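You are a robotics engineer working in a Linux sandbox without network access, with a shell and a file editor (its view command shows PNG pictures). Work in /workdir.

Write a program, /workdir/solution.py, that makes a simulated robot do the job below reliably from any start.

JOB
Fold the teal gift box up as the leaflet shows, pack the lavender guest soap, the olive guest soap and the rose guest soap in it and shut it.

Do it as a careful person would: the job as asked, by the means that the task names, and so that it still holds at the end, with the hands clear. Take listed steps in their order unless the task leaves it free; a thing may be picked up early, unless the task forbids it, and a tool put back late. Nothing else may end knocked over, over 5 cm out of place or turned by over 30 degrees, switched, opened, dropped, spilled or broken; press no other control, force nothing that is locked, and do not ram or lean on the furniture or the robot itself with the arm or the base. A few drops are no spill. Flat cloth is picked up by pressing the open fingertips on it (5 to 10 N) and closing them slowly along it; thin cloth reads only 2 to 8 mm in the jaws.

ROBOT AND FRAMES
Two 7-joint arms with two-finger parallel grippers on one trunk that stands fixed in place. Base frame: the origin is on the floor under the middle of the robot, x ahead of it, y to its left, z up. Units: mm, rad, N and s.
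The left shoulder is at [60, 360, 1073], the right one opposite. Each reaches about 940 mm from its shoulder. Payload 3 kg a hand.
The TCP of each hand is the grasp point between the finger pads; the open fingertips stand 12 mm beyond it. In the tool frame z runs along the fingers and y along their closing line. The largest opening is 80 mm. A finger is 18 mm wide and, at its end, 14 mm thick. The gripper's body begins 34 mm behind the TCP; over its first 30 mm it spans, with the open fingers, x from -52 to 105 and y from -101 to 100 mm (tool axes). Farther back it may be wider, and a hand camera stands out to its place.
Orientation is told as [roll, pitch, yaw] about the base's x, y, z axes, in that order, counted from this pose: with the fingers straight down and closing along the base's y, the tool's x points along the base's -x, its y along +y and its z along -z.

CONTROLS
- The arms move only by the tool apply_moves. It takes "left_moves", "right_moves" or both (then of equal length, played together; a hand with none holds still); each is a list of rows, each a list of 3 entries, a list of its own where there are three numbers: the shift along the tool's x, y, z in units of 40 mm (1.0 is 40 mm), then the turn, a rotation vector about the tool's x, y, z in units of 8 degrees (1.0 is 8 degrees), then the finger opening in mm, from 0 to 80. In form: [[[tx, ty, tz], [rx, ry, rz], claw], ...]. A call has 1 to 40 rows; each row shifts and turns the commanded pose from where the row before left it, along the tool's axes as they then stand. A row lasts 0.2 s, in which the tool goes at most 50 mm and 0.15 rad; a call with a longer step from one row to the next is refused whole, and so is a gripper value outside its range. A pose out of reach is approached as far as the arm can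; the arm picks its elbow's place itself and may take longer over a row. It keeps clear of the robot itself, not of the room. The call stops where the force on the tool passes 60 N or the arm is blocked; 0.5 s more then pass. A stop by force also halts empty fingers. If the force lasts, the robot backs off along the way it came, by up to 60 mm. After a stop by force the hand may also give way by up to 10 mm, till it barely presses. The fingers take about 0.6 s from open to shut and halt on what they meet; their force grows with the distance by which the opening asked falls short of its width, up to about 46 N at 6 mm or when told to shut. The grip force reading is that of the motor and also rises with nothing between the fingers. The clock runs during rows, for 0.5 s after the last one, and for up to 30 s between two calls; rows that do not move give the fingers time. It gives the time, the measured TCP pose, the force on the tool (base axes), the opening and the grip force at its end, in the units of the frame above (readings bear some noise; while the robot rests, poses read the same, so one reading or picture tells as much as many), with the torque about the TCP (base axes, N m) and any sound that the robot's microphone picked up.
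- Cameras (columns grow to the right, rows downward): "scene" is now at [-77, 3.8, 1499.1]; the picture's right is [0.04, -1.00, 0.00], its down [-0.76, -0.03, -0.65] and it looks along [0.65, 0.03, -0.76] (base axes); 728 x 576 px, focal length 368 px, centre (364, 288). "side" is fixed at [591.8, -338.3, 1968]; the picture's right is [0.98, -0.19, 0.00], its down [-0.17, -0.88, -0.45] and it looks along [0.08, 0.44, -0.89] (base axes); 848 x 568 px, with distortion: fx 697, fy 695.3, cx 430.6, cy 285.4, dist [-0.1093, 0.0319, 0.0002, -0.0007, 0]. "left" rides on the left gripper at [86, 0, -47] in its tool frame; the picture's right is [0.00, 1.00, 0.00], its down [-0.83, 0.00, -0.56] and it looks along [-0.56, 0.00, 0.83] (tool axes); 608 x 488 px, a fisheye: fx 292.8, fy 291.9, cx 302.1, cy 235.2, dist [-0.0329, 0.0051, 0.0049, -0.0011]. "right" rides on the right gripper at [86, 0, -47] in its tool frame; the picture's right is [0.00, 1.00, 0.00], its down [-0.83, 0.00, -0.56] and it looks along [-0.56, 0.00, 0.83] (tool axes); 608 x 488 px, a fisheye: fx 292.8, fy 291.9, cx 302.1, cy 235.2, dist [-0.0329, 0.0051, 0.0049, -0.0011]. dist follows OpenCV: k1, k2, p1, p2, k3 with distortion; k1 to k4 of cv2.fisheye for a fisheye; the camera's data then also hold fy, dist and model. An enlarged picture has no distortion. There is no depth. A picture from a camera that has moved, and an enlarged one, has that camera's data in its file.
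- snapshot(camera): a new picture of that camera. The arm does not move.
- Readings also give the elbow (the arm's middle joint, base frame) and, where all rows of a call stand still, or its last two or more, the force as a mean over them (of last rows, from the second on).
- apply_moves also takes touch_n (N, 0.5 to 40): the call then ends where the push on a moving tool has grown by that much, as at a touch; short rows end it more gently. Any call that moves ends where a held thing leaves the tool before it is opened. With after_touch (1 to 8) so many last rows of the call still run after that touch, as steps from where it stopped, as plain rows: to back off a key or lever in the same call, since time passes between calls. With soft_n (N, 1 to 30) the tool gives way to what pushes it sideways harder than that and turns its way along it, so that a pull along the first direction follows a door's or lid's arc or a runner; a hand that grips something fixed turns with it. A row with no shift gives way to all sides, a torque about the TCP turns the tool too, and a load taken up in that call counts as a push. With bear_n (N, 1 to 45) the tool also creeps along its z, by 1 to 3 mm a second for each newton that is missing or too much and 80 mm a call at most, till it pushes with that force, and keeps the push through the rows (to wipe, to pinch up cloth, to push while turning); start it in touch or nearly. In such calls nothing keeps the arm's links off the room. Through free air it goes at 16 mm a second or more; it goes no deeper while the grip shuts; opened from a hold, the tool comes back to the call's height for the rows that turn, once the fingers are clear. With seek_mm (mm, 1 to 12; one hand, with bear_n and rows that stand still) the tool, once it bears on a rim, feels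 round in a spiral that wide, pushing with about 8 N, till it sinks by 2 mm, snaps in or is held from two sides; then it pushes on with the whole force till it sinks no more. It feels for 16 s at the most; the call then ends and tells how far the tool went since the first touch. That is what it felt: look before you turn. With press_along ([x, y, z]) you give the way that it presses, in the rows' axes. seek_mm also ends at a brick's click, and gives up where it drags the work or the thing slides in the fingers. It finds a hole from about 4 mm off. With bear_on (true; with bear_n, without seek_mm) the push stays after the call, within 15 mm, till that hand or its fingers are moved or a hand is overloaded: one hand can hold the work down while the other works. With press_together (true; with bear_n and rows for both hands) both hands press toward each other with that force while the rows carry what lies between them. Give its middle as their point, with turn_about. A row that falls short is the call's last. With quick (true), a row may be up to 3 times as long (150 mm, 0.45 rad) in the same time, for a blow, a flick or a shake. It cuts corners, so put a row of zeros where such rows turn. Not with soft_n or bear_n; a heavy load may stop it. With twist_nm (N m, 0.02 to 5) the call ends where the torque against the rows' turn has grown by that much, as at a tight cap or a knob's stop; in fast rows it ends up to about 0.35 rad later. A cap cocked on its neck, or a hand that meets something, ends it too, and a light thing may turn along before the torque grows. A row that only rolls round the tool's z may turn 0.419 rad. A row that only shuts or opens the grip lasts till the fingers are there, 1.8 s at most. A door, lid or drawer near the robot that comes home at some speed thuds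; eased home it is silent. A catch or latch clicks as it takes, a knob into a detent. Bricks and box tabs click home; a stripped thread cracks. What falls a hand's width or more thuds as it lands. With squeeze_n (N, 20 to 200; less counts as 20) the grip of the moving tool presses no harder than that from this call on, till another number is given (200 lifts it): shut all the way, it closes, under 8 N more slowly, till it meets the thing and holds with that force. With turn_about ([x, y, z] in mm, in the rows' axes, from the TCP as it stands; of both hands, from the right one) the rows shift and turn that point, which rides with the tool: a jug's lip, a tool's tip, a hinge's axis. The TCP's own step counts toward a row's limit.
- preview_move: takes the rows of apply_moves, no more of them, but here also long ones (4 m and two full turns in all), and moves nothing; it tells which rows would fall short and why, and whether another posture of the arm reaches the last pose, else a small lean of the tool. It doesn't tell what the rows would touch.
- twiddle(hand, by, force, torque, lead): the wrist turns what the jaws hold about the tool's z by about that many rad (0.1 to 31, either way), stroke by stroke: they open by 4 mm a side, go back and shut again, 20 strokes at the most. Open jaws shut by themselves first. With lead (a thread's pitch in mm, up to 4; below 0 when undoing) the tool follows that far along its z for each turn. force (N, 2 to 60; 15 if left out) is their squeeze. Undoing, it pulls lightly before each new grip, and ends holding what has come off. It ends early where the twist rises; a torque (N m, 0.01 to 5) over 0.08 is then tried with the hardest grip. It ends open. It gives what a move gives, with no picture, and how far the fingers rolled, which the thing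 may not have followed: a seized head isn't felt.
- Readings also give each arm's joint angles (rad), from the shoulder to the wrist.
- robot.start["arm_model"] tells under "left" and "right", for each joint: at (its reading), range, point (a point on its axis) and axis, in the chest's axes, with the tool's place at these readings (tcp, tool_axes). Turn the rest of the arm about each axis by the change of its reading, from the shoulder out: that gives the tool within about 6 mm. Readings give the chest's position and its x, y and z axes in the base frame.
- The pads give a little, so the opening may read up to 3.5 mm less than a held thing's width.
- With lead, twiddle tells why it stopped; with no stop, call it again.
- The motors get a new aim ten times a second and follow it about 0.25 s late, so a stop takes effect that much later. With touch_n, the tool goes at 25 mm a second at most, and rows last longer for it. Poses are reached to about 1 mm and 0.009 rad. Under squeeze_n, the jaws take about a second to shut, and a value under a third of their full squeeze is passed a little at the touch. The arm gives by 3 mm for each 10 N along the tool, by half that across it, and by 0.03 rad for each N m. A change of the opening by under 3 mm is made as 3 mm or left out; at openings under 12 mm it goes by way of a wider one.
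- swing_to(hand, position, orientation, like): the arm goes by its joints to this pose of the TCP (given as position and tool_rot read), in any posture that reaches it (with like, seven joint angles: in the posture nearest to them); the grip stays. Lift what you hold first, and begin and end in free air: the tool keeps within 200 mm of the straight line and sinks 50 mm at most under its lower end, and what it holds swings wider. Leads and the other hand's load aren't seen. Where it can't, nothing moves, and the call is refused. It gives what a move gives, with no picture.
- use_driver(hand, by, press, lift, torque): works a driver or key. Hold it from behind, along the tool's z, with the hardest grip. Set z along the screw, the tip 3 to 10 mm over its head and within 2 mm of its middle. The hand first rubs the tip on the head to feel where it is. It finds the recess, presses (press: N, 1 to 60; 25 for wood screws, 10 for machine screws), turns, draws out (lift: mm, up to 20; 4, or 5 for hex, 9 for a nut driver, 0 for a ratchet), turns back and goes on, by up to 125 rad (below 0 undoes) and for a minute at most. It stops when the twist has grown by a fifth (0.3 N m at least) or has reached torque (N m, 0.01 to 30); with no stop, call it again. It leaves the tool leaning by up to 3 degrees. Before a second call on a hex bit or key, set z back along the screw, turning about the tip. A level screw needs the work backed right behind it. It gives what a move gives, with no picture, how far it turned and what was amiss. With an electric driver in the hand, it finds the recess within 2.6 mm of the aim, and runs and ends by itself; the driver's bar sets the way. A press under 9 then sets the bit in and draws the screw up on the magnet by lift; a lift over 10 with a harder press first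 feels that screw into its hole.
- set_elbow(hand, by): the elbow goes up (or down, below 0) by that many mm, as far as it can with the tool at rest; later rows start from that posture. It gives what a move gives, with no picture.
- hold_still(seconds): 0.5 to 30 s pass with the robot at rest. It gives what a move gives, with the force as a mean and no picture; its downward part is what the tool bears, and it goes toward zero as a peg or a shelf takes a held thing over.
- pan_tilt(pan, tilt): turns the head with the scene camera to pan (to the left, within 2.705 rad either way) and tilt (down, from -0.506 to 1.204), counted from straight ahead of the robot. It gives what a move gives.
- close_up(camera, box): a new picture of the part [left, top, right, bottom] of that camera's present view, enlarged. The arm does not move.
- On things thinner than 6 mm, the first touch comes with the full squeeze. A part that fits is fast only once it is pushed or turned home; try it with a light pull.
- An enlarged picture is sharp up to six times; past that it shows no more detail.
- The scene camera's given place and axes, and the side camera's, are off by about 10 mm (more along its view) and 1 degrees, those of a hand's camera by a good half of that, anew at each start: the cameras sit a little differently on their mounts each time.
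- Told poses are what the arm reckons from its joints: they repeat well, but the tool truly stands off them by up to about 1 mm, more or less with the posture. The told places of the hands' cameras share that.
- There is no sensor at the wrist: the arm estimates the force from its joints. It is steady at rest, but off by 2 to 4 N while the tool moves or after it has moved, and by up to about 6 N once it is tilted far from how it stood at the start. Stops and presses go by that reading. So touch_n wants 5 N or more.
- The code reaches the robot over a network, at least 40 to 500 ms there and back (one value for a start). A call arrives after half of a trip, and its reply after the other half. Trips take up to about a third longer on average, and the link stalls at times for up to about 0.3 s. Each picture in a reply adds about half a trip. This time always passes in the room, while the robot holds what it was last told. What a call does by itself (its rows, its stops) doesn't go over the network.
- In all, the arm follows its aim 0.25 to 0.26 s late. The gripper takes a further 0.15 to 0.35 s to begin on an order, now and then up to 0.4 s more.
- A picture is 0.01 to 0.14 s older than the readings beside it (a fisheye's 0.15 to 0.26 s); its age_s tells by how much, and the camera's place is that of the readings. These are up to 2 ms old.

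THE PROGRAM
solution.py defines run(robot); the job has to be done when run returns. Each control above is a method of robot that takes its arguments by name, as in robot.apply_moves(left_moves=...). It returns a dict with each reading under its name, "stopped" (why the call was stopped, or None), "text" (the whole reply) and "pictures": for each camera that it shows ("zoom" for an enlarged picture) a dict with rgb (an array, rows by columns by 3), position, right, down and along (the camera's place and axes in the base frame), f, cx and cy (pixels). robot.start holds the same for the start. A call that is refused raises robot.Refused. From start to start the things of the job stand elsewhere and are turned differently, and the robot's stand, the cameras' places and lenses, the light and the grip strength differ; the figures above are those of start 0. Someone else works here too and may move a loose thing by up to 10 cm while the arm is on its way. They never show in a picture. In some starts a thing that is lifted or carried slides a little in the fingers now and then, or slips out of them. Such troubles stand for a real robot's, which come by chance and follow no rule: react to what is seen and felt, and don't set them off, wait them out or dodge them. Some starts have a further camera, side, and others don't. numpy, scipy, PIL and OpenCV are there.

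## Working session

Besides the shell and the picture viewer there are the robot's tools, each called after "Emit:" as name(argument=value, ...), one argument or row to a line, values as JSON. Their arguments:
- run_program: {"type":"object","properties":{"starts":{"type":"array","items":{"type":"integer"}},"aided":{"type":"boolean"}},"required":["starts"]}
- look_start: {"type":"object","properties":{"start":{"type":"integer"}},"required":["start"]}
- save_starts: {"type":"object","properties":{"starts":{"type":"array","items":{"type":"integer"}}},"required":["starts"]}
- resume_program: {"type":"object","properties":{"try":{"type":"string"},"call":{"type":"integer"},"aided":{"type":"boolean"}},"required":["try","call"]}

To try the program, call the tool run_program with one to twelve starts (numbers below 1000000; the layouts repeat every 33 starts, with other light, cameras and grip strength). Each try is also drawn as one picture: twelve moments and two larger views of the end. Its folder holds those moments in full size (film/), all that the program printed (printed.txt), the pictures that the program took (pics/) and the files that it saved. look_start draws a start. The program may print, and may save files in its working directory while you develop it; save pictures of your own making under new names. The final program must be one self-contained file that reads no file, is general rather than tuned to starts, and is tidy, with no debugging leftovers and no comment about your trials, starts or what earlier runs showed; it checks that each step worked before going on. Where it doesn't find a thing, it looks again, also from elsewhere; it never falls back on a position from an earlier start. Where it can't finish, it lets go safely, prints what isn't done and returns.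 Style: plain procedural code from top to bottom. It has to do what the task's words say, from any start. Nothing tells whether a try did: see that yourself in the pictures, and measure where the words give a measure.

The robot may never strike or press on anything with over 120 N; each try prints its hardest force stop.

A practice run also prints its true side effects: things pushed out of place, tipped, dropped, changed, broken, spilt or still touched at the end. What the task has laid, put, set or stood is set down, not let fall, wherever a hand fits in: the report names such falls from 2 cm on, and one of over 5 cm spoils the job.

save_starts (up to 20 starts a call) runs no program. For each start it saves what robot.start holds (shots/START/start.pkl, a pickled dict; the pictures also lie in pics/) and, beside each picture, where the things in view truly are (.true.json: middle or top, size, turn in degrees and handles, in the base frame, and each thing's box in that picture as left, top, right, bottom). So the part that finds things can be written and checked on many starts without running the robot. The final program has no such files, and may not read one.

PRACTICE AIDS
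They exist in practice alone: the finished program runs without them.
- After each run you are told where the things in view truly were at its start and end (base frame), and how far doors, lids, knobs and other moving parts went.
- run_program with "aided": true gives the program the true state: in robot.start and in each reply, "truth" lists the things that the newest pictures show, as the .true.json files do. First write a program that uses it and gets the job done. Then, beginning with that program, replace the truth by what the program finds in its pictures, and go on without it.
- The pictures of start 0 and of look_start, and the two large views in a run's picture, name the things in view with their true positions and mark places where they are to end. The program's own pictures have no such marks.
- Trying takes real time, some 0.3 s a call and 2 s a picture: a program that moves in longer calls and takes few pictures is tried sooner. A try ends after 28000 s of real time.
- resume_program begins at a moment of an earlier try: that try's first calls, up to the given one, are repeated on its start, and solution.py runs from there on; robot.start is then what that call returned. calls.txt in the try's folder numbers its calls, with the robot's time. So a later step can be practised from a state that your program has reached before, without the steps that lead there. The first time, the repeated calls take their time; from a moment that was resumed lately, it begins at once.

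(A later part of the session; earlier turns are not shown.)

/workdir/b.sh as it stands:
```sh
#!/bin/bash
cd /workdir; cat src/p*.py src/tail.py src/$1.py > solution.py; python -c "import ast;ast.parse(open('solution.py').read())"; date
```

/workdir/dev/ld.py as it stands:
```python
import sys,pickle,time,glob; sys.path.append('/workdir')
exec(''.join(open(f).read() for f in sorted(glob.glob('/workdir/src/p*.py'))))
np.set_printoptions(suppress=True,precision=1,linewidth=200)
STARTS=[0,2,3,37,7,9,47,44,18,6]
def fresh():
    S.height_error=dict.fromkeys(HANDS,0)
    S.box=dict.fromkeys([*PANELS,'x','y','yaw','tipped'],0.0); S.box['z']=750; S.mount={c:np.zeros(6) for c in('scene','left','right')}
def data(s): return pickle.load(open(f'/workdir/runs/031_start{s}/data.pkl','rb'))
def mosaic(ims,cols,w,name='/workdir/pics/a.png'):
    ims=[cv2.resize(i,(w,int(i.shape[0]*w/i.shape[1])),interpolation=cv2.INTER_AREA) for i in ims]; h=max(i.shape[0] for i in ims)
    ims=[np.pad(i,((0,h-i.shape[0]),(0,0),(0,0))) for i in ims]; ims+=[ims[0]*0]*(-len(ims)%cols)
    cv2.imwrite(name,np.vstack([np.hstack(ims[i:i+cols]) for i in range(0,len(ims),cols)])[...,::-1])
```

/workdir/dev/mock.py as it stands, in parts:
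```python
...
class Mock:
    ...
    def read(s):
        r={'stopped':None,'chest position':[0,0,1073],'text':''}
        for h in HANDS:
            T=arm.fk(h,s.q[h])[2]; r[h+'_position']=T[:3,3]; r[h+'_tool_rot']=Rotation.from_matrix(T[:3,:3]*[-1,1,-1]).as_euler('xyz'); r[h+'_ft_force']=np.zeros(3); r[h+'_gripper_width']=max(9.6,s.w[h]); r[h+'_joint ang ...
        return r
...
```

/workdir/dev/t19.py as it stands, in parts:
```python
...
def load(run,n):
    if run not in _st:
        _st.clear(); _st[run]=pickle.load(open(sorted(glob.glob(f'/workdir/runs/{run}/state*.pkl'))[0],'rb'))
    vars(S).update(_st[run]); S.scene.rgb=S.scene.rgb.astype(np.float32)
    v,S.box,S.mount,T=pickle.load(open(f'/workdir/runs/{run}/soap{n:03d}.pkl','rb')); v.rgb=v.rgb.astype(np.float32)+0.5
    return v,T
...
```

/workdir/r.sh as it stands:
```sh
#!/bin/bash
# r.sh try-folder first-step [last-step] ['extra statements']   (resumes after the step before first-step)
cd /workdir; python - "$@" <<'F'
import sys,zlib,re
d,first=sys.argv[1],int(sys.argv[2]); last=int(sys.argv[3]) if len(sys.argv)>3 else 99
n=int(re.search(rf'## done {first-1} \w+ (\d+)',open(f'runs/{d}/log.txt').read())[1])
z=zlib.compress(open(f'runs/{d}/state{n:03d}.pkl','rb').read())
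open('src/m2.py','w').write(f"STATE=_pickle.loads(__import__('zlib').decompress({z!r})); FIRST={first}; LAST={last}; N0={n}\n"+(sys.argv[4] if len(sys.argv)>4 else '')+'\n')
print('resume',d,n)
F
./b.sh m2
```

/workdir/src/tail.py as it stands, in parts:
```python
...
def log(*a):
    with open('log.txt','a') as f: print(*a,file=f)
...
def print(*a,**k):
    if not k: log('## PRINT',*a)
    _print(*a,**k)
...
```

```bash
cd /workdir && cut -c1-330 runs/083_start684/log.txt | head -30; grep -n "heard\|click" runs/083_start684/text.txt | head -3
```

```text
506 t0 snapshot LBE=86 LID=0 LW=100 RW=98 FL=63 box=(562,111,750,1,0) lave=(601,118,762,-91,0) oliv=(560,119,762,-91,0) rose=(519,118,762,-90,0) hand=(557,-469,1181,0,0) soap=(511,-196,753,-21,0)
507 t1119 wait
508 t1119 ook/look/match_box/box_close_up/close_up
## look 0.99/1.00 508 t1119 [562. 111.  -0.] err [-0.1  0.1  0.  -1.1] 
509 t1122 t_lid/shut_lid/tuck_flap/press_on/travel R [-130.  -263.2  283.7] F [-1  1 -1] g50.2 LS=89 LFE=90 RFE=90 FW=89 WT=89 IW=90
510 t1125 shut_lid/tuck_flap/press_on/travel/swing swing right [-0.3  0.4  1.   2.2  0.4  0.4 -1.4] RS=89 RBE=88 BW=40
511 t1127 t_lid/shut_lid/tuck_flap/press_on/travel R [  0.1 -66.3  58.4] F [ 0 -1  1] g50.2
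512 t1130 d/shut_lid/tuck_flap/press_on/touch_down R [  0.9 -66.7  48.4] F [-1  0  1] g50.2 touch
513 t1132 hut_lid/shut_lid/tuck_flap/press_on/bear R [  0.9 -66.4  48.1] F [-5 -1 15] g50.6
514 t1133 shut_lid/shut_lid/tuck_flap/travel L [-128.1  313.2  255.7] F [-1  0  0] g0.0 IW=91
515 t1136 shut_lid/shut_lid/tuck_flap/travel/swing swing left [-1.6  0.7  1.5  2.4 -0.1  0.8 -0.1]
516 t1138 shut_lid/shut_lid/tuck_flap/travel L [ -0.3 223.   66.8] F [2 1 0] g0.0
517 t1144 shut_lid/shut_lid/tuck_flap L [  0.4  89.4 109.1] F [1 2 0] g39.8 BW=87 LID=5
518 t1147 shut_lid/shut_lid/tuck_flap L [ 0.2 55.  80.5] F [2 3 1] g78.4 LBE=90 RBE=90 WT=88 BW=90 LID=38
519 t1148 shut_lid/shut_lid/tuck_flap R [  0.1 -74.4  50. ] F [-1  1 -1] g50.2
520 t1150 shut_lid/shut_lid/tuck_flap R [   0.5 -112.5   61.8] F [-1  1  0] g50.2
521 t1152 shut_lid/shut_lid/tuck_flap L [ 0.3 34.9 57.4] F [0 3 1] g78.4 LID=62
522 t1156 shut_lid/shut_lid/tuck_flap R [  0.8 -64.9  96.5] F [ 0  0 -1] g50.2
523 t1160 shut_lid/shut_lid/tuck_flap L [ 1.3 31.7 44.8] F [ 2 11  9] g79.0 R [ -0.5 -54.1  56.9] F [-1 -5 -1] g50.2 BW=86 LID=78 FL=106
524 t1162 shut_lid/shut_lid/tuck_flap R [  -0.4 -112.7   86.5] F [-2  1 -1] g50.2 BW=90 LID=75 FL=98
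525 t1164 shut_lid/shut_lid/tuck_flap/park/rise R [   0.1 -113.3  209.4] F [-1  1  0] g50.2 box=(561,109,750,1,0)
526 t1168 shut_lid/shut_lid/tuck_flap/park/swing swing right [ 0.5 -0.4  0.   2.5  0.   1.   0.5] lave=(601,116,762,-91,0) oliv=(559,117,762,-91,0) rose=(519,116,762,-90,0)
527 t1170 shut_lid/shut_lid/tuck_flap/park/travel R [-216.6 -390.8  349.8] F [-1  0  0] g50.2
528 t1171 shut_lid/shut_lid/tuck_flap L [ 0.  28.8 33.3] F [-1  3  5] g78.4 LID=91 FL=89
529 t1178 shut_lid/shut_lid/tuck_flap/wait
530 t1183 shut_lid/shut_lid/tuck_flap L [ -0.6 159.2  65.4] F [1 0 0] g78.2
531 t1185 shut_lid/shut_lid/lid_excess/rise L [ -0.4 158.7 199.6] F [ 2  1 -1] g78.2
532 t1188 shut_lid/shut_lid/lid_excess/wait
533 t1190 shut_lid/shut_lid/lid_excess/park/rise L [ -0.3 158.4 209.5] F [ 1  1 -1] g78.2
534 t1192 shut_lid/shut_lid/lid_excess/park/swing swing left [-2.1  1.   2.1  2.6 -0.9  1.3  0.6]
```

```bash
cd /workdir && python - <<'F'
exec(open('dev/ld.py').read())
a=cv2.imread('runs/079_start684/film/10_1142s.png')[...,::-1]; print(a.shape)
h,w=a.shape[:2]
ims=[a,a[h//4:h*2//3,w//3:w*3//4]]+[cv2.imread(f'runs/079_start684/pics/{n}_zoom.png')[...,::-1] for n in (562,592)]
ims[1]=cv2.resize(ims[1],None,fx=3,fy=3,interpolation=cv2.INTER_CUBIC)
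mosaic(ims,2,720)
F
```

```text
(400, 640, 3)
```

View /workdir/pics/a.png

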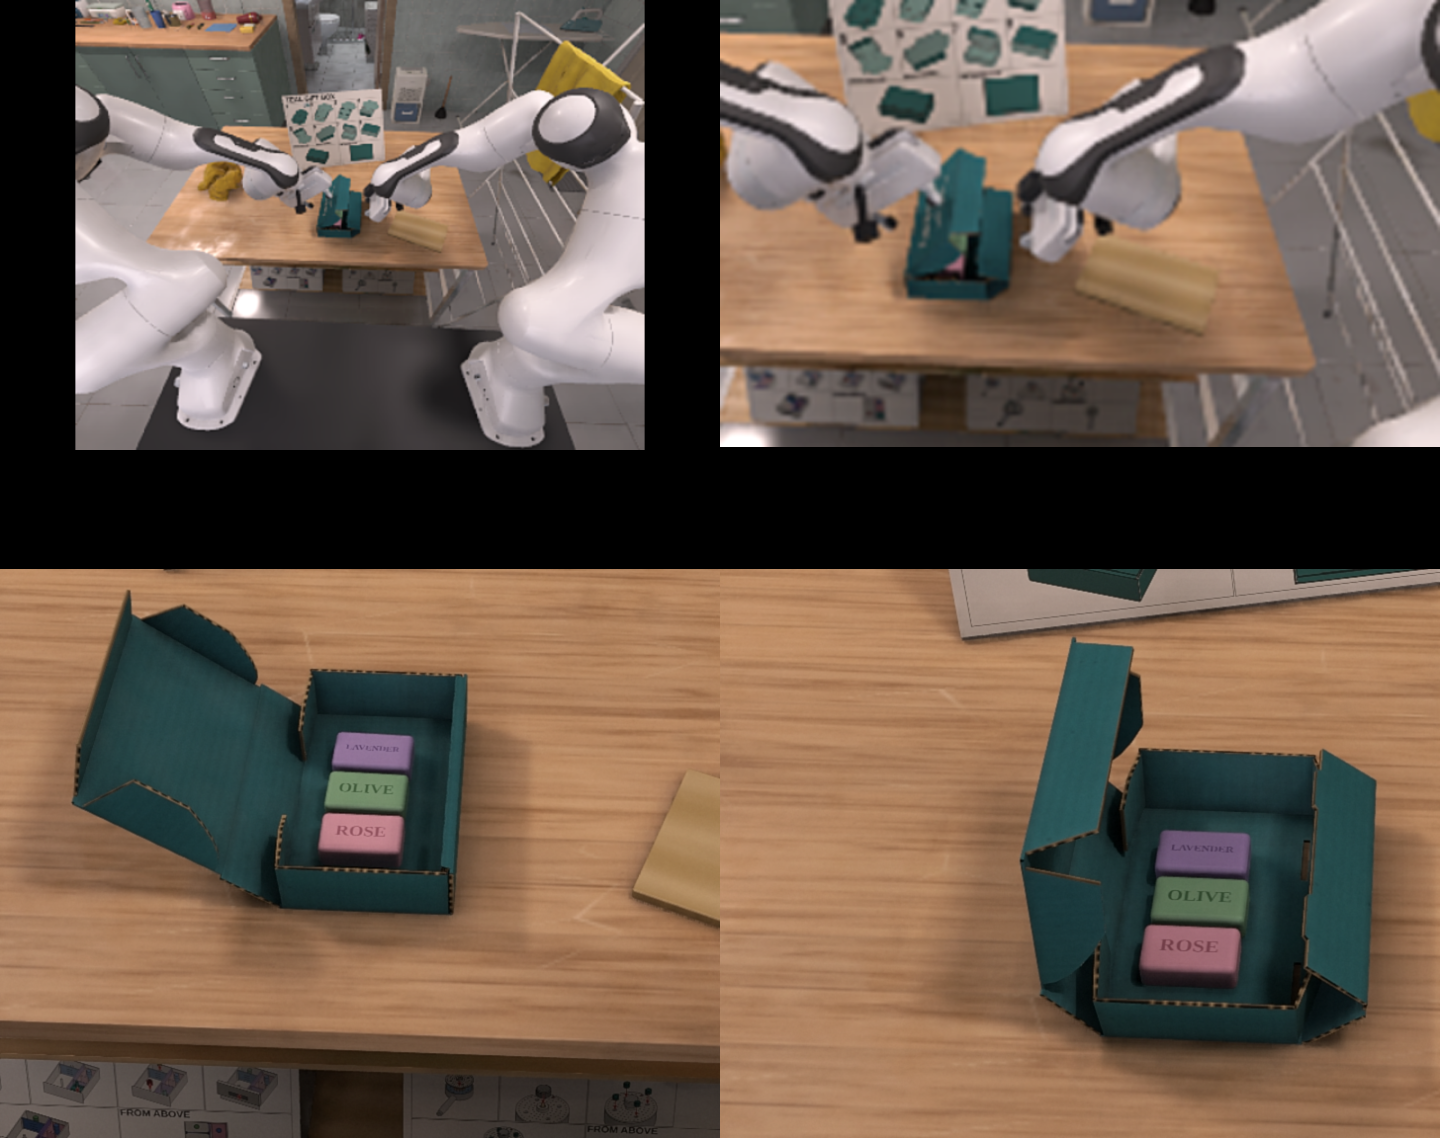

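```bash
cd /workdir && python - <<'F'
import json
exec(open('dev/ld.py').read())
ims=[]
for n in (562,591,592,604):
    j=json.load(open(f'runs/079_start684/pics/{n}_zoom.json')); a=cv2.imread(f'runs/079_start684/pics/{n}_zoom.png')[...,::-1]
    if n==562: print(j)
    X,Y=np.meshgrid(np.arange(760,400,-0.5),np.arange(330,-30,-0.5),indexing='ij')
    P=np.dstack([X,Y,np.full_like(X,749)])-j['position']
    z=P@j['along']; u=j['cx']+j['f']*(P@j['right'])/z; v=j['cy']+j['f']*(P@j['down'])/z
    b=cv2.remap(np.ascontiguousarray(a),u.astype('f'),v.astype('f'),cv2.INTER_LINEAR); b[::100]=255; b[:,::100]=255
    ims.append(b)
mosaic(ims[:2],2,720)
F
```

```text
{'position': [-78.5, 3.4, 1497.0], 'right': [0.0398, -0.9992, 0.0], 'down': [-0.7773, -0.031, -0.6284], 'along': [0.6279, 0.025, -0.7779], 'f': 1321.1, 'cx': 498.9, 'cy': 282.0, 'age_s': 0.071}
```

View /workdir/pics/a.png

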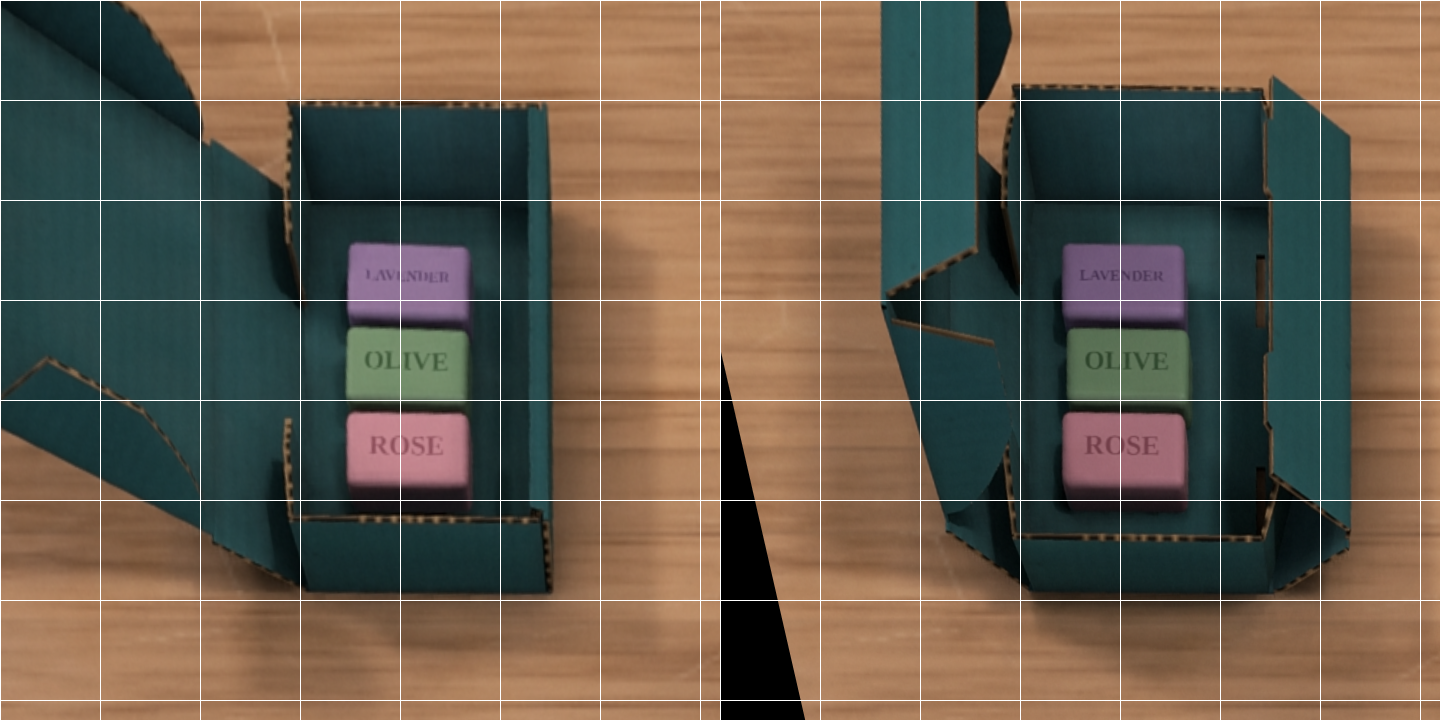

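```bash
cd /workdir && ./r.sh 080_start684 21 21 '
def shut_lid():
    S.box.update(x=562,y=111,yaw=0); S.opening.update(right=50,left=80)
    log(where("right"),where("left"),S.robot.start["right_ft_force"],S.robot.start.get("heard"),[(t["name"][14:],t.get("now")) for t in S.robot.start["truth"]])
    close_up(np.array([[562,60,790]]),120); snapshot("right"); snapshot("side") if "side" in S.robot.start["pictures"] else 0
    for k in range(8): move("right", shifted("right", (0, 0, 2)), step=1)
    wait(2); close_up(np.array([[562,60,790]]),120)
'
```

```text
resume 080_start684 505
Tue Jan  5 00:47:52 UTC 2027
```

Emit:
resume_program(
  try="079_start684",
  call=516,
  aided=true,
)

```text
start 684: the program ran to its end; ended at 1162 s after 14 calls; force stops 0; side effects: gift box lid is still touched; picture: runs/084_start684/film.png
truly, at the start (base frame, mm): teal gift box middle [554.0, 115.0, 750.0], turned -106.0 degrees; lavender guest soap middle [486.0, -263.0, 769.0], turned -18.0 degrees; teal gift box inside top [556.0, 114.0, 751.0], turned -106.0 degrees; olive guest soap middle [511.0, -196.0, 769.0], turned -21.0 degrees; rose guest soap middle [537.0, -128.0, 769.0], turned -24.0 degrees; hand towel middle [557.0, -469.0, 1181.0], its own corners [[436.0, -474.0, 1053.0], [675.0, -479.0, 1055.0], [672.0, -456.0, 1063.0], [439.0, -463.0, 1064.0]], 6% lying open; soap drying board middle [511.0, -196.0, 753.0], turned -21.0 degrees; teal gift box left side middle [587.0, 231.0, 750.0], turned to 0.0 degrees (shut 90.0, open 0.0); teal gift box left back ear middle [669.0, 207.0, 750.0], turned to 0.0 degrees (shut 90.0, open 0.0); teal gift box left front ear middle [503.0, 255.0, 750.0], turned to -0.0 degrees (shut 90.0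, open 0.0); teal gift box back wall middle [636.0, 91.0, 750.0], turned to -0.0 degrees (shut 90.0, open 0.0); teal gift box front wall middle [472.0, 138.0, 750.0], turned to -0.0 degrees (shut 90.0, open 0.0); teal gift box left lid wing middle [747.0, 173.0, 750.0], turned to 0.0 degrees (shut 90.0, open 0.0); teal gift box wall top middle [445.0, 146.0, 750.0], turned to -0.0 degrees (shut 90.0, open 0.0); teal gift box inner wall middle [419.0, 153.0, 750.0], turned to -0.0 degrees (shut 90.0, open 0.0); teal gift box right back ear middle [603.0, -25.0, 750.0], turned to 0.0 degrees (shut 90.0, open 0.0)
truly, at the end (base frame, mm): teal gift box middle [562.0, 111.0, 750.0], turned 1.0 degrees; lavender guest soap middle [602.0, 118.0, 762.0], turned -91.0 degrees; teal gift box inside top [562.0, 112.0, 751.0], turned 1.0 degrees; olive guest soap middle [560.0, 119.0, 762.0], turned -91.0 degrees; rose guest soap middle [519.0, 118.0, 762.0], turned -90.0 degrees; teal gift box wall top middle [562.0, 52.0, 798.0], turned to 88.3 degrees (shut 90.0, open 0.0); teal gift box lid middle [562.0, 137.0, 842.0], turned to 37.9 degrees (shut 90.0, open 0.0); teal gift box front wall middle [562.0, 49.0, 774.0], turned to 89.4 degrees (shut 90.0, open 0.0); teal gift box inner wall middle [562.0, 56.0, 774.0], turned to 90.9 degrees (shut 90.0, open 0.0); teal gift box back wall middle [561.0, 172.0, 774.0], turned to 90.5 degrees (shut 90.0, open 0.0); teal gift box left front ear middle [495.0, 51.0, 774.0], turned to 89.6 degrees (shut 90.0, open 0.0); teal gift box lid flap middle [562.0, 82.0, 882.0], turned to 63.3 degrees (shut 90.0, open 0.0); teal gift box right back ear middle [631.0, 169.0, 774.0], turned to 90.1 degrees (shut 90.0, open 0.0); teal gift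 box left back ear middle [491.0, 168.0, 774.0], turned to 90.1 degrees (shut 90.0, open 0.0); teal gift box left lid wing middle [473.0, 120.0, 833.0], turned to 99.5 degrees (shut 90.0, open 0.0); teal gift box right lid wing middle [651.0, 122.0, 833.0], turned to 98.1 degrees (shut 90.0, open 0.0)
truly, parts that move: teal gift box left side turns from 90 (shut) to 0 (open) degrees: 0 at the start, 0 to 89.1 on the way, 89.1 at the end; teal gift box left back ear turns from 90 (shut) to 0 (open) degrees: 0 at the start, 0 to 90.1 on the way, 90.1 at the end; teal gift box left front ear turns from 90 (shut) to 0 (open) degrees: -0 at the start, -0 to 89.6 on the way, 89.6 at the end; teal gift box back wall turns from 90 (shut) to 0 (open) degrees: -0 at the start, -0 to 90.5 on the way, 90.5 at the end; teal gift box front wall turns from 90 (shut) to 0 (open) degrees: -0 at the start, -0 to 89.5 on the way, 89.4 at the end; teal gift box left lid wing turns from 90 (shut) to 0 (open) degrees: 0 at the start, 0 to 99.6 on the way, 99.5 at the end; teal gift box wall top turns from 90 (shut) to 0 (open) degrees: -0 at the start, -0 to 88.6 on the way, 88.3 at the end; teal gift box inner wall turns from 90 (shut) to 0 (open) degrees: -0 at the start, -0 to 90.9 on the way, 90.9 at the end
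The box is folded, packed and shut.
```

```bash
cd /workdir && d=$(ls -d runs/*start684 | tail -1); echo $d; cut -c1-600 $d/log.txt | head -60; ls $d/pics
```

```text
runs/084_start684
506 t0 snapshot LS=89 LBE=90 RBE=90 FW=90 WT=88 IW=91 BW=90 LID=38 LW=100 RW=98 FL=63 box=(562,111,750,1,0) lave=(602,118,762,-91,0) oliv=(560,119,762,-91,0) rose=(519,118,762,-90,0)
507 t1148 wait
[ -0.7 -64.8  49. ] [-0.4 54.4 80.5] [-3.8, -2.8, 14.1] None [('', None), (' soap', None), ('inside', None), ('ap', None), ('p', None), ('wall top', 88.3), ('front wall', 89.5), ('inner wall', 90.8), ('lid', 37.8), ('back wall', 90.5), ('lid flap', 63.3), ('left back ear', 90.1), ('right back ear', 90.1), ('left lid wing', 99.5), ('right lid wing', 98.1), ('left side', 89.1)]
508 t1148 shut_lid/close_up LFE=90
509 t1148 shut_lid/snapshot
510 t1150 shut_lid R [ -0.2 -65.2  48.9] F [ 0  1 12] g50.2
511 t1151 shut_lid R [ -0.2 -65.9  48.9] F [1 1 6] g50.2
512 t1152 shut_lid R [ -0.4 -66.3  48.7] F [1 0 2] g50.1
513 t1154 shut_lid R [ -0.7 -66.5  49.4] F [ 0  0 -1] g50.2
514 t1155 shut_lid R [ -0.7 -66.5  51.3] F [-1  0 -1] g50.2
515 t1156 shut_lid R [ -0.6 -66.2  53.6] F [-1  0 -2] g50.2
516 t1157 shut_lid R [ -0.6 -66.1  56. ] F [-1 -1 -1] g50.2
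517 t1158 shut_lid R [ -1.1 -66.2  57.3] F [ 0  0 -2] g50.2
518 t1161 shut_lid/wait
519 t1161 shut_lid/close_up
## done 21 shut_lid 519 t1161
## PRINT The box is folded, packed and shut.
577_scene.json
577_scene.png
579_zoom.json
579_zoom.png
580_right.json
580_right.png
590_zoom.json
590_zoom.png
```

Emit:
resume_program(
  try="079_start684",
  call=517,
  aided=true,
)

```text
start 684: the program ran to its end; ended at 1163 s after 14 calls; force stops 0; side effects: gift box lid is still touched; picture: runs/085_start684/film.png
truly, at the start (base frame, mm): teal gift box middle [554.0, 115.0, 750.0], turned -106.0 degrees; lavender guest soap middle [486.0, -263.0, 769.0], turned -18.0 degrees; teal gift box inside top [556.0, 114.0, 751.0], turned -106.0 degrees; olive guest soap middle [511.0, -196.0, 769.0], turned -21.0 degrees; rose guest soap middle [537.0, -128.0, 769.0], turned -24.0 degrees; hand towel middle [557.0, -469.0, 1181.0], its own corners [[436.0, -474.0, 1053.0], [675.0, -479.0, 1055.0], [672.0, -456.0, 1063.0], [439.0, -463.0, 1064.0]], 6% lying open; soap drying board middle [511.0, -196.0, 753.0], turned -21.0 degrees; teal gift box left side middle [587.0, 231.0, 750.0], turned to 0.0 degrees (shut 90.0, open 0.0); teal gift box left back ear middle [669.0, 207.0, 750.0], turned to 0.0 degrees (shut 90.0, open 0.0); teal gift box left front ear middle [503.0, 255.0, 750.0], turned to -0.0 degrees (shut 90.0, open 0.0); teal gift box back wall middle [636.0, 91.0, 750.0], turned to -0.0 degrees (shut 90.0, open 0.0); teal gift box front wall middle [472.0, 138.0, 750.0], turned to -0.0 degrees (shut 90.0, open 0.0); teal gift box left lid wing middle [747.0, 173.0, 750.0], turned to 0.0 degrees (shut 90.0, open 0.0); teal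 gift box wall top middle [445.0, 146.0, 750.0], turned to -0.0 degrees (shut 90.0, open 0.0); teal gift box inner wall middle [419.0, 153.0, 750.0], turned to -0.0 degrees (shut 90.0, open 0.0); teal gift box right back ear middle [603.0, -25.0, 750.0], turned to 0.0 degrees (shut 90.0, open 0.0)
truly, at the end (base frame, mm): teal gift box middle [562.0, 111.0, 750.0], turned 1.0 degrees; lavender guest soap middle [602.0, 118.0, 762.0], turned -91.0 degrees; teal gift box inside top [562.0, 112.0, 751.0], turned 1.0 degrees; olive guest soap middle [560.0, 119.0, 762.0], turned -91.0 degrees; rose guest soap middle [519.0, 118.0, 762.0], turned -90.0 degrees; teal gift box wall top middle [562.0, 52.0, 798.0], turned to 88.3 degrees (shut 90.0, open 0.0); teal gift box lid middle [561.0, 137.0, 842.0], turned to 37.4 degrees (shut 90.0, open 0.0); teal gift box front wall middle [562.0, 49.0, 774.0], turned to 89.4 degrees (shut 90.0, open 0.0); teal gift box inner wall middle [562.0, 56.0, 774.0], turned to 90.8 degrees (shut 90.0, open 0.0); teal gift box back wall middle [561.0, 172.0, 774.0], turned to 90.5 degrees (shut 90.0, open 0.0); teal gift box lid flap middle [562.0, 83.0, 883.0], turned to 63.3 degrees (shut 90.0, open 0.0); teal gift box left front ear middle [495.0, 51.0, 774.0], turned to 89.6 degrees (shut 90.0, open 0.0); teal gift box right back ear middle [631.0, 169.0, 774.0], turned to 90.1 degrees (shut 90.0, open 0.0); teal gift box left back ear middle [491.0, 168.0, 774.0], turned to 90.1 degrees (shut 90.0, open 0.0); teal gift box left lid wing middle [473.0, 121.0, 834.0], turned to 99.5 degrees (shut 90.0, open 0.0); teal gift box right lid wing middle [651.0, 122.0, 834.0], turned to 98.1 degrees (shut 90.0, open 0.0)
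truly, parts that move: teal gift box left side turns from 90 (shut) to 0 (open) degrees: 0 at the start, 0 to 89.1 on the way, 89.1 at the end; teal gift box left back ear turns from 90 (shut) to 0 (open) degrees: 0 at the start, 0 to 90.1 on the way, 90.1 at the end; teal gift box left front ear turns from 90 (shut) to 0 (open) degrees: -0 at the start, -0 to 89.6 on the way, 89.6 at the end; teal gift box back wall turns from 90 (shut) to 0 (open) degrees: -0 at the start, -0 to 90.5 on the way, 90.5 at the end; teal gift box front wall turns from 90 (shut) to 0 (open) degrees: -0 at the start, -0 to 89.5 on the way, 89.4 at the end; teal gift box left lid wing turns from 90 (shut) to 0 (open) degrees: 0 at the start, 0 to 99.5 on the way, 99.5 at the end; teal gift box wall top turns from 90 (shut) to 0 (open) degrees: -0 at the start, -0 to 88.3 on the way, 88.3 at the end; teal gift box inner wall turns from 90 (shut) to 0 (open) degrees: -0 at the start, -0 to 90.8 on the way, 90.8 at the end
The box is folded, packed and shut.
```

```bash
cd /workdir && d=$(ls -d runs/*start684 | tail -1); echo $d; cut -c1-600 $d/log.txt | head -60
```

```text
runs/085_start684
506 t0 snapshot LS=89 LFE=90 LBE=90 FW=89 WT=88 IW=91 BW=90 LID=37 LW=100 RW=98 FL=63 box=(562,111,750,1,0) lave=(602,118,762,-91,0) oliv=(560,119,762,-91,0) rose=(519,118,762,-90,0)
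507 t1148 wait
[ -1.3 -73.3  50.8] [-0.4 54.8 80.8] [-1.1, 0.8, -1.5] None [('', None), (' soap', None), ('inside', None), ('ap', None), ('p', None), ('wall top', 88.3), ('lid', 37.8), ('front wall', 89.4), ('inner wall', 90.8), ('back wall', 90.5), ('left front ear', 89.6), ('lid flap', 63.3), ('right back ear', 90.1), ('left back ear', 90.1), ('left lid wing', 99.5), ('right lid wing', 98.1)]
508 t1148 shut_lid/close_up
509 t1148 shut_lid/snapshot
510 t1150 shut_lid R [ -1.3 -74.2  52.4] F [-2  1  0] g50.2
511 t1152 shut_lid R [ -1.1 -74.3  54.7] F [-1  1  0] g50.2
512 t1153 shut_lid R [ -1.1 -74.1  57.1] F [-1  0  1] g50.2
513 t1154 shut_lid R [ -1.2 -74.3  58.3] F [-1  0  0] g50.2
514 t1156 shut_lid R [ -1.1 -74.1  60.5] F [ 0  1 -2] g50.2
515 t1157 shut_lid R [ -1.4 -73.9  62.6] F [ 0  0 -2] g50.2 RS=89
516 t1158 shut_lid R [ -1.2 -74.1  64.6] F [ 0  0 -1] g50.2
517 t1160 shut_lid R [ -1.3 -73.7  66.8] F [ 0  0 -1] g50.2
518 t1162 shut_lid/wait
519 t1162 shut_lid/close_up
## done 21 shut_lid 519 t1162
## PRINT The box is folded, packed and shut.
```

```bash
cd /workdir && ./r.sh 080_start684 21 21 '
def shut_lid():
    S.box.update(x=562,y=111,yaw=0); S.opening.update(right=50,left=80)
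    axes, corner = attitude(270, (0, -33)), (-FINGER_HALF_WIDTH, 0, TIP[2])
    for up in (9,9,9,8,7,6,5,4,2):
        move("right", shifted("right", (0, -8, up))); S.aim["right"] = tool("right")
        go("right", shifted("right", (0, -18, 6)), step=12); log("## up",up)
        if TR["box front wall"]["now"]<80: break
        go("right", spot((0, FRONT - 0.5, RIM+8), axes, 50, corner)); touch_down("right",20); bear("right",15,bear_on=True); wait(8)
'
```

```text
resume 080_start684 505
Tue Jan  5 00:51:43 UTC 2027
```

Emit:
resume_program(
  try="079_start684",
  call=516,
  aided=true,
)

```text
start 684: the program ran to its end; ended at 1292 s after 56 calls; force stops 0; side effects: gift box front is still touched; gift box roll is still touched; gift box lid is still touched; picture: runs/086_start684/film.png
truly, at the start (base frame, mm): teal gift box middle [554.0, 115.0, 750.0], turned -106.0 degrees; lavender guest soap middle [486.0, -263.0, 769.0], turned -18.0 degrees; teal gift box inside top [556.0, 114.0, 751.0], turned -106.0 degrees; olive guest soap middle [511.0, -196.0, 769.0], turned -21.0 degrees; rose guest soap middle [537.0, -128.0, 769.0], turned -24.0 degrees; hand towel middle [557.0, -469.0, 1181.0], its own corners [[436.0, -474.0, 1053.0], [675.0, -479.0, 1055.0], [672.0, -456.0, 1063.0], [439.0, -463.0, 1064.0]], 6% lying open; soap drying board middle [511.0, -196.0, 753.0], turned -21.0 degrees; teal gift box left side middle [587.0, 231.0, 750.0], turned to 0.0 degrees (shut 90.0, open 0.0); teal gift box left back ear middle [669.0, 207.0, 750.0], turned to 0.0 degrees (shut 90.0, open 0.0); teal gift box left front ear middle [503.0, 255.0, 750.0], turned to -0.0 degrees (shut 90.0, open 0.0); teal gift box back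 wall middle [636.0, 91.0, 750.0], turned to -0.0 degrees (shut 90.0, open 0.0); teal gift box front wall middle [472.0, 138.0, 750.0], turned to -0.0 degrees (shut 90.0, open 0.0); teal gift box left lid wing middle [747.0, 173.0, 750.0], turned to 0.0 degrees (shut 90.0, open 0.0); teal gift box wall top middle [445.0, 146.0, 750.0], turned to -0.0 degrees (shut 90.0, open 0.0); teal gift box inner wall middle [419.0, 153.0, 750.0], turned to -0.0 degrees (shut 90.0, open 0.0); teal gift box right back ear middle [603.0, -25.0, 750.0], turned to 0.0 degrees (shut 90.0, open 0.0)
truly, at the end (base frame, mm): teal gift box middle [563.0, 110.0, 750.0], turned 1.0 degrees; lavender guest soap middle [602.0, 117.0, 762.0], turned -91.0 degrees; teal gift box inside top [563.0, 112.0, 751.0], turned 1.0 degrees; olive guest soap middle [561.0, 118.0, 762.0], turned -91.0 degrees; rose guest soap middle [520.0, 117.0, 762.0], turned -90.0 degrees; teal gift box wall top middle [563.0, 52.0, 798.0], turned to 88.2 degrees (shut 90.0, open 0.0); teal gift box front wall middle [563.0, 48.0, 774.0], turned to 89.4 degrees (shut 90.0, open 0.0); teal gift box inner wall middle [563.0, 55.0, 774.0], turned to 90.9 degrees (shut 90.0, open 0.0); teal gift box lid middle [562.0, 139.0, 844.0], turned to 34.5 degrees (shut 90.0, open 0.0); teal gift box back wall middle [562.0, 171.0, 774.0], turned to 90.5 degrees (shut 90.0, open 0.0); teal gift box left front ear middle [496.0, 51.0, 774.0], turned to 89.6 degrees (shut 90.0, open 0.0); teal gift box lid flap middle [563.0, 87.0, 887.0], turned to 63.2 degrees (shut 90.0, open 0.0); teal gift box left back ear middle [492.0, 167.0, 774.0], turned to 90.0 degrees (shut 90.0, open 0.0); teal gift box left lid wing middle [473.0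, 122.0, 836.0], turned to 99.5 degrees (shut 90.0, open 0.0); teal gift box right lid wing middle [652.0, 124.0, 836.0], turned to 98.0 degrees (shut 90.0, open 0.0); teal gift box left side middle [466.0, 109.0, 774.0], turned to 89.1 degrees (shut 90.0, open 0.0)
truly, parts that move: teal gift box left side turns from 90 (shut) to 0 (open) degrees: 0 at the start, 0 to 89.1 on the way, 89.1 at the end; teal gift box left back ear turns from 90 (shut) to 0 (open) degrees: 0 at the start, 0 to 90.1 on the way, 90 at the end; teal gift box left front ear turns from 90 (shut) to 0 (open) degrees: -0 at the start, -0 to 89.6 on the way, 89.6 at the end; teal gift box back wall turns from 90 (shut) to 0 (open) degrees: -0 at the start, -0 to 90.5 on the way, 90.5 at the end; teal gift box front wall turns from 90 (shut) to 0 (open) degrees: -0 at the start, -0 to 89.5 on the way, 89.4 at the end; teal gift box left lid wing turns from 90 (shut) to 0 (open) degrees: 0 at the start, 0 to 99.5 on the way, 99.5 at the end; teal gift box wall top turns from 90 (shut) to 0 (open) degrees: -0 at the start, -0 to 88.3 on the way, 88.2 at the end; teal gift box inner wall turns from 90 (shut) to 0 (open) degrees: -0 at the start, -0 to 90.9 on the way, 90.9 at the end
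The box is folded, packed and shut.
```

```bash
cd /workdir && d=$(ls -d runs/*start684 | tail -1); echo $d; cut -c1-200 $d/log.txt | grep -v "wait$" | head -70
```

```text
runs/086_start684
506 t0 snapshot LS=89 LFE=90 LBE=90 FW=90 WT=88 IW=91 BW=90 LID=38 LW=100 RW=98 FL=63 box=(562,111,750,1,0) lave=(602,118,762,-91,0) oliv=(560,119,762,-91,0) rose=(519,118,762,-90,0)
508 t1148 shut_lid R [  7.  -70.1  49. ] F [-2  0 -1] g50.2 RS=89
509 t1150 shut_lid R [  7.3 -88.1  55.6] F [0 1 0] g50.2
## up 9
510 t1151 shut_lid R [ -0.4 -66.4  53.7] F [0 1 0] g50.2
511 t1153 shut_lid/touch_down R [  0.  -66.3  48.9] F [-2  0  2] g50.2 touch
512 t1155 shut_lid/bear R [  0.2 -65.9  48.7] F [-4 -2 14] g50.6
514 t1165 shut_lid R [ -0.7 -73.5  50.6] F [-1  0 -2] g50.2
515 t1166 shut_lid R [ -0.4 -92.1  57.4] F [-2  1 -2] g50.2
## up 9
516 t1167 shut_lid R [  0.7 -66.   53.9] F [-1 -1 -2] g50.2
517 t1169 shut_lid/touch_down R [  1.  -65.4  49.2] F [-2  0  0] g50.2 touch
518 t1170 shut_lid/bear R [  0.9 -65.2  48.9] F [-2 -1 14] g50.2
520 t1180 shut_lid R [ -0.2 -72.8  51.2] F [-2  0  0] g50.2
521 t1182 shut_lid R [ -0.  -91.2  57.6] F [-1  2  0] g50.2
## up 9
522 t1182 shut_lid R [  0.8 -66.   53.8] F [-1  0 -1] g50.2
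523 t1185 shut_lid/touch_down R [  0.7 -65.8  48.9] F [-1  1  0] g50.2 touch
524 t1187 shut_lid/bear R [  0.9 -65.6  48.5] F [-3 -2 15] g50.6 LID=36
526 t1196 shut_lid R [ -0.  -74.   49.1] F [ 0  2 -2] g50.2
527 t1198 shut_lid R [ -0.1 -91.6  55.7] F [ 0  0 -2] g50.2
## up 8
528 t1198 shut_lid R [ -0.1 -66.2  53.7] F [-2  1  0] g50.2
529 t1201 shut_lid/touch_down R [  0.2 -66.1  48.9] F [-1  0  0] g50.2 touch
530 t1203 shut_lid/bear R [  0.5 -65.9  48.6] F [-4  0 16] g50.7
532 t1212 shut_lid R [  0.1 -74.5  48.4] F [-2  0 -1] g50.2
533 t1214 shut_lid R [  0.7 -91.9  55.6] F [-1  1 -1] g50.2
## up 7
534 t1215 shut_lid R [  0.2 -66.8  53.8] F [ 0 -1 -1] g50.2
535 t1216 shut_lid/touch_down R [ -0.1 -66.1  49.1] F [0 0 1] g50.2 touch
536 t1218 shut_lid/bear R [ -0.  -65.9  48.9] F [-4 -1 15] g50.4
538 t1228 shut_lid R [ -0.7 -74.2  48.5] F [0 1 0] g50.2
539 t1229 shut_lid R [ -0.5 -91.7  54.7] F [ 0  0 -2] g50.2
## up 6
540 t1230 shut_lid R [  0.4 -66.9  54.3] F [0 0 0] g50.2
541 t1232 shut_lid/touch_down R [  0.3 -66.5  48.4] F [-1 -1  0] g50.2 touch
542 t1234 shut_lid/bear R [  0.4 -66.3  48.2] F [-5 -2 16] g50.4
544 t1244 shut_lid R [ -0.3 -74.   46.4] F [ 1  0 -1] g50.2
545 t1245 shut_lid R [  0.2 -92.   52.5] F [0 1 0] g50.2
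## up 5
546 t1246 shut_lid R [  0.7 -66.3  54.3] F [0 0 0] g50.2
547 t1248 shut_lid/touch_down R [  0.3 -66.   49.2] F [-1 -1  0] g50.2 touch
548 t1250 shut_lid/bear R [  0.6 -65.6  48.9] F [-3 -2 14] g50.6
550 t1260 shut_lid R [ -0.7 -73.8  45.4] F [ 0  1 -1] g50.2
551 t1262 shut_lid R [  0.1 -91.9  52.3] F [ 0  2 -2] g50.2
## up 4
552 t1263 shut_lid R [ -0.2 -65.4  54.4] F [-1  0  0] g50.2
553 t1265 shut_lid/touch_down R [ -0.  -65.8  49.4] F [0 0 0] g50.2 touch
554 t1267 shut_lid/bear R [  0.2 -65.5  48.9] F [-4 -3 15] g50.6
556 t1277 shut_lid R [ -0.5 -73.8  43.7] F [-2  2  0] g50.2
557 t1278 shut_lid R [ -0.1 -91.6  50.8] F [-1  0  0] g50.2
## up 2
558 t1279 shut_lid R [ -0.  -66.3  54. ] F [ 0  1 -1] g50.2
559 t1281 shut_lid/touch_down R [  0.4 -66.7  48.8] F [0 0 0] g50.2 touch LID=34
560 t1283 shut_lid/bear R [  0.5 -66.5  48.5] F [-4 -1 14] g50.6
## done 21 shut_lid 561 t1292
## PRINT The box is folded, packed and shut.
```

```bash
cd /workdir && python - <<'F'
import json,re
exec(open('dev/ld.py').read())
ims=[]
def lastzoom(d,k): return sorted(glob.glob(f'runs/{d}/pics/*_zoom.png'))[k]
fs=[f'runs/079_start684/pics/{n}_zoom.png' for n in (352,367,471,482,562)]+[lastzoom('083_start684',0)]
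z=sorted(glob.glob('runs/080_start684/pics/*_zoom.png')); print([f[-12:-9] for f in z])
for f in fs:
    j=json.load(open(f[:-3]+'json')); a=cv2.imread(f)[...,::-1]
    P=np.array([470,53,780])-j['position']; zz=P@j['along']; u=int(j['cx']+j['f']*(P@j['right'])/zz); v=int(j['cy']+j['f']*(P@j['down'])/zz)
    b=a[v-90:v+50,u-45:u+35]; b=np.clip((b/255)**0.7*330,0,255).astype(np.uint8)
    ims.append(cv2.resize(b,None,fx=4,fy=4,interpolation=cv2.INTER_CUBIC))
mosaic(ims,6,280)
for d in sorted(glob.glob('runs/0[5-8]*')):
    try: L=open(d+'/log.txt').read().split('\n')
    except: continue
    wt=None; o=[]; mx=0
    for l in L:
        m=re.search(r' WT=(\d+)( |$)',l)
        if m and l[0].isdigit(): wt=int(m[1]); mx=max(mx,wt)
        if l.startswith('## done') and wt and wt>30: o.append(f"{l.split()[3][:6]}:{wt}")
    if len(o)>3: print(d[5:],mx,' '.join(o[:10]))
F
```

```text
['009', '030', '031', '032', '033', '034', '035', '036', '037', '038', '040', '041', '056', '071', '085', '098', '112', '125', '138', '151', '159', '189', '217', '252', '287', '338', '351', '366', '379', '405', '432', '458', '470', '481', '482', '483', '484', '498', '507', '508', '509', '510', '524', '533', '534', '535', '549', '557', '558', '559', '560', '561', '591', '601']
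055_start11 98 roll_f:89 bring_:89 fold_b:87 bring_:85 fold_w:85 fold_w:85 fold_f:85 bring_:85 pack_s:85 pack_s:85
055_start5 110 roll_f:92 bring_:92 fold_b:92 bring_:90 fold_w:90 fold_w:90 fold_f:90 bring_:90 pack_s:90 pack_s:90
055_start8 98 roll_f:91 bring_:91 fold_b:89 bring_:87 fold_w:87 fold_w:87 fold_f:87 bring_:87 pack_s:87 pack_s:87
055_start9 98 roll_f:88 bring_:88 fold_b:88 bring_:86 fold_w:86 fold_w:86 fold_f:86 bring_:84 pack_s:84 pack_s:84
058_start10 98 roll_f:88 bring_:88 fold_b:86 bring_:84 fold_w:84 fold_w:84 fold_f:84
058_start12 98 roll_f:88 bring_:88 fold_b:86 bring_:86 fold_w:86 fold_w:86 fold_f:86
058_start13 98 roll_f:90 bring_:88 fold_b:76 bring_:76 fold_w:76 fold_w:76 fold_f:76
058_start14 98 roll_f:87 bring_:87 fold_b:85 bring_:85 fold_w:85 fold_w:85 fold_f:85 bring_:83 pack_s:83 pack_s:83
058_start5 97 roll_f:90 bring_:90 fold_b:88 bring_:86 fold_w:86 fold_w:86 fold_f:86 bring_:86 pack_s:86 pack_s:86
058_start6 98 roll_f:92 bring_:92 fold_b:90 bring_:88 fold_w:88 fold_w:88 fold_f:88 bring_:86 pack_s:86 pack_s:86
059_start13 98 roll_f:90 bring_:90 fold_b:88 bring_:86 fold_w:86 fold_w:86 fold_f:86 bring_:84 firm_t:91 pack_s:91
059_start15 98 roll_f:90 bring_:90 fold_b:88 bring_:86 fold_w:86 fold_w:86 fold_f:86 bring_:84 firm_t:89 pack_s:89
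059_start16 97 roll_f:90 bring_:90 fold_b:86 bring_:84 fold_w:84 fold_w:84 fold_f:84 bring_:84 firm_t:91 pack_s:91
059_start18 98 roll_f:89 bring_:89 fold_b:87 bring_:87 fold_w:87 fold_w:87 fold_f:87 bring_:84 firm_t:91 pack_s:91
059_start19 98 roll_f:88 bring_:88 fold_b:88 bring_:86 fold_w:86 fold_w:86 fold_f:86 bring_:84 firm_t:90 pack_s:90
059_start43 89 roll_f:87 bring_:85 fold_b:83 bring_:81 fold_w:81 fold_w:81 fold_f:81 bring_:79 firm_t:89 pack_s:89
059_start45 98 roll_f:87 bring_:87 fold_b:85 bring_:85 fold_w:85 fold_w:85 fold_f:85 bring_:83 firm_t:90 pack_s:90
059_start47 98 roll_f:90 bring_:90 fold_b:88 bring_:88 fold_w:88 fold_w:88 fold_f:88 bring_:86 firm_t:91 pack_s:91
065_start20 98 roll_f:89 bring_:89 fold_b:87 bring_:87 fold_w:87 fold_w:87 fold_f:87 bring_:87 firm_t:90
073_start344 98 roll_f:90 bring_:90 fold_b:88 bring_:86 fold_w:86 fold_w:86 fold_f:86 bring_:80 firm_t:90 pack_s:90
080_start25 96 roll_f:89 bring_:87 fold_b:85 bring_:84 fold_w:84 fold_w:84 fold_f:84 bring_:84 firm_t:90 pack_s:90
080_start27 98 roll_f:90 bring_:89 fold_b:87 bring_:86 fold_w:86 fold_w:86 fold_f:86 bring_:85 firm_t:90 pack_s:90
080_start29 98 roll_f:86 bring_:84 fold_b:83 bring_:82 fold_w:82 fold_w:82 fold_f:82 bring_:80 firm_t:90 pack_s:90
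080_start31 86 roll_f:85 bring_:83 fold_b:78 bring_:77 fold_w:77 fold_w:77 fold_f:77 bring_:75 firm_t:86 pack_s:86
080_start684 87 roll_f:84 bring_:82 fold_b:77 bring_:75 fold_w:75 fold_w:75 fold_f:75 bring_:72 firm_t:87 pack_s:87
```

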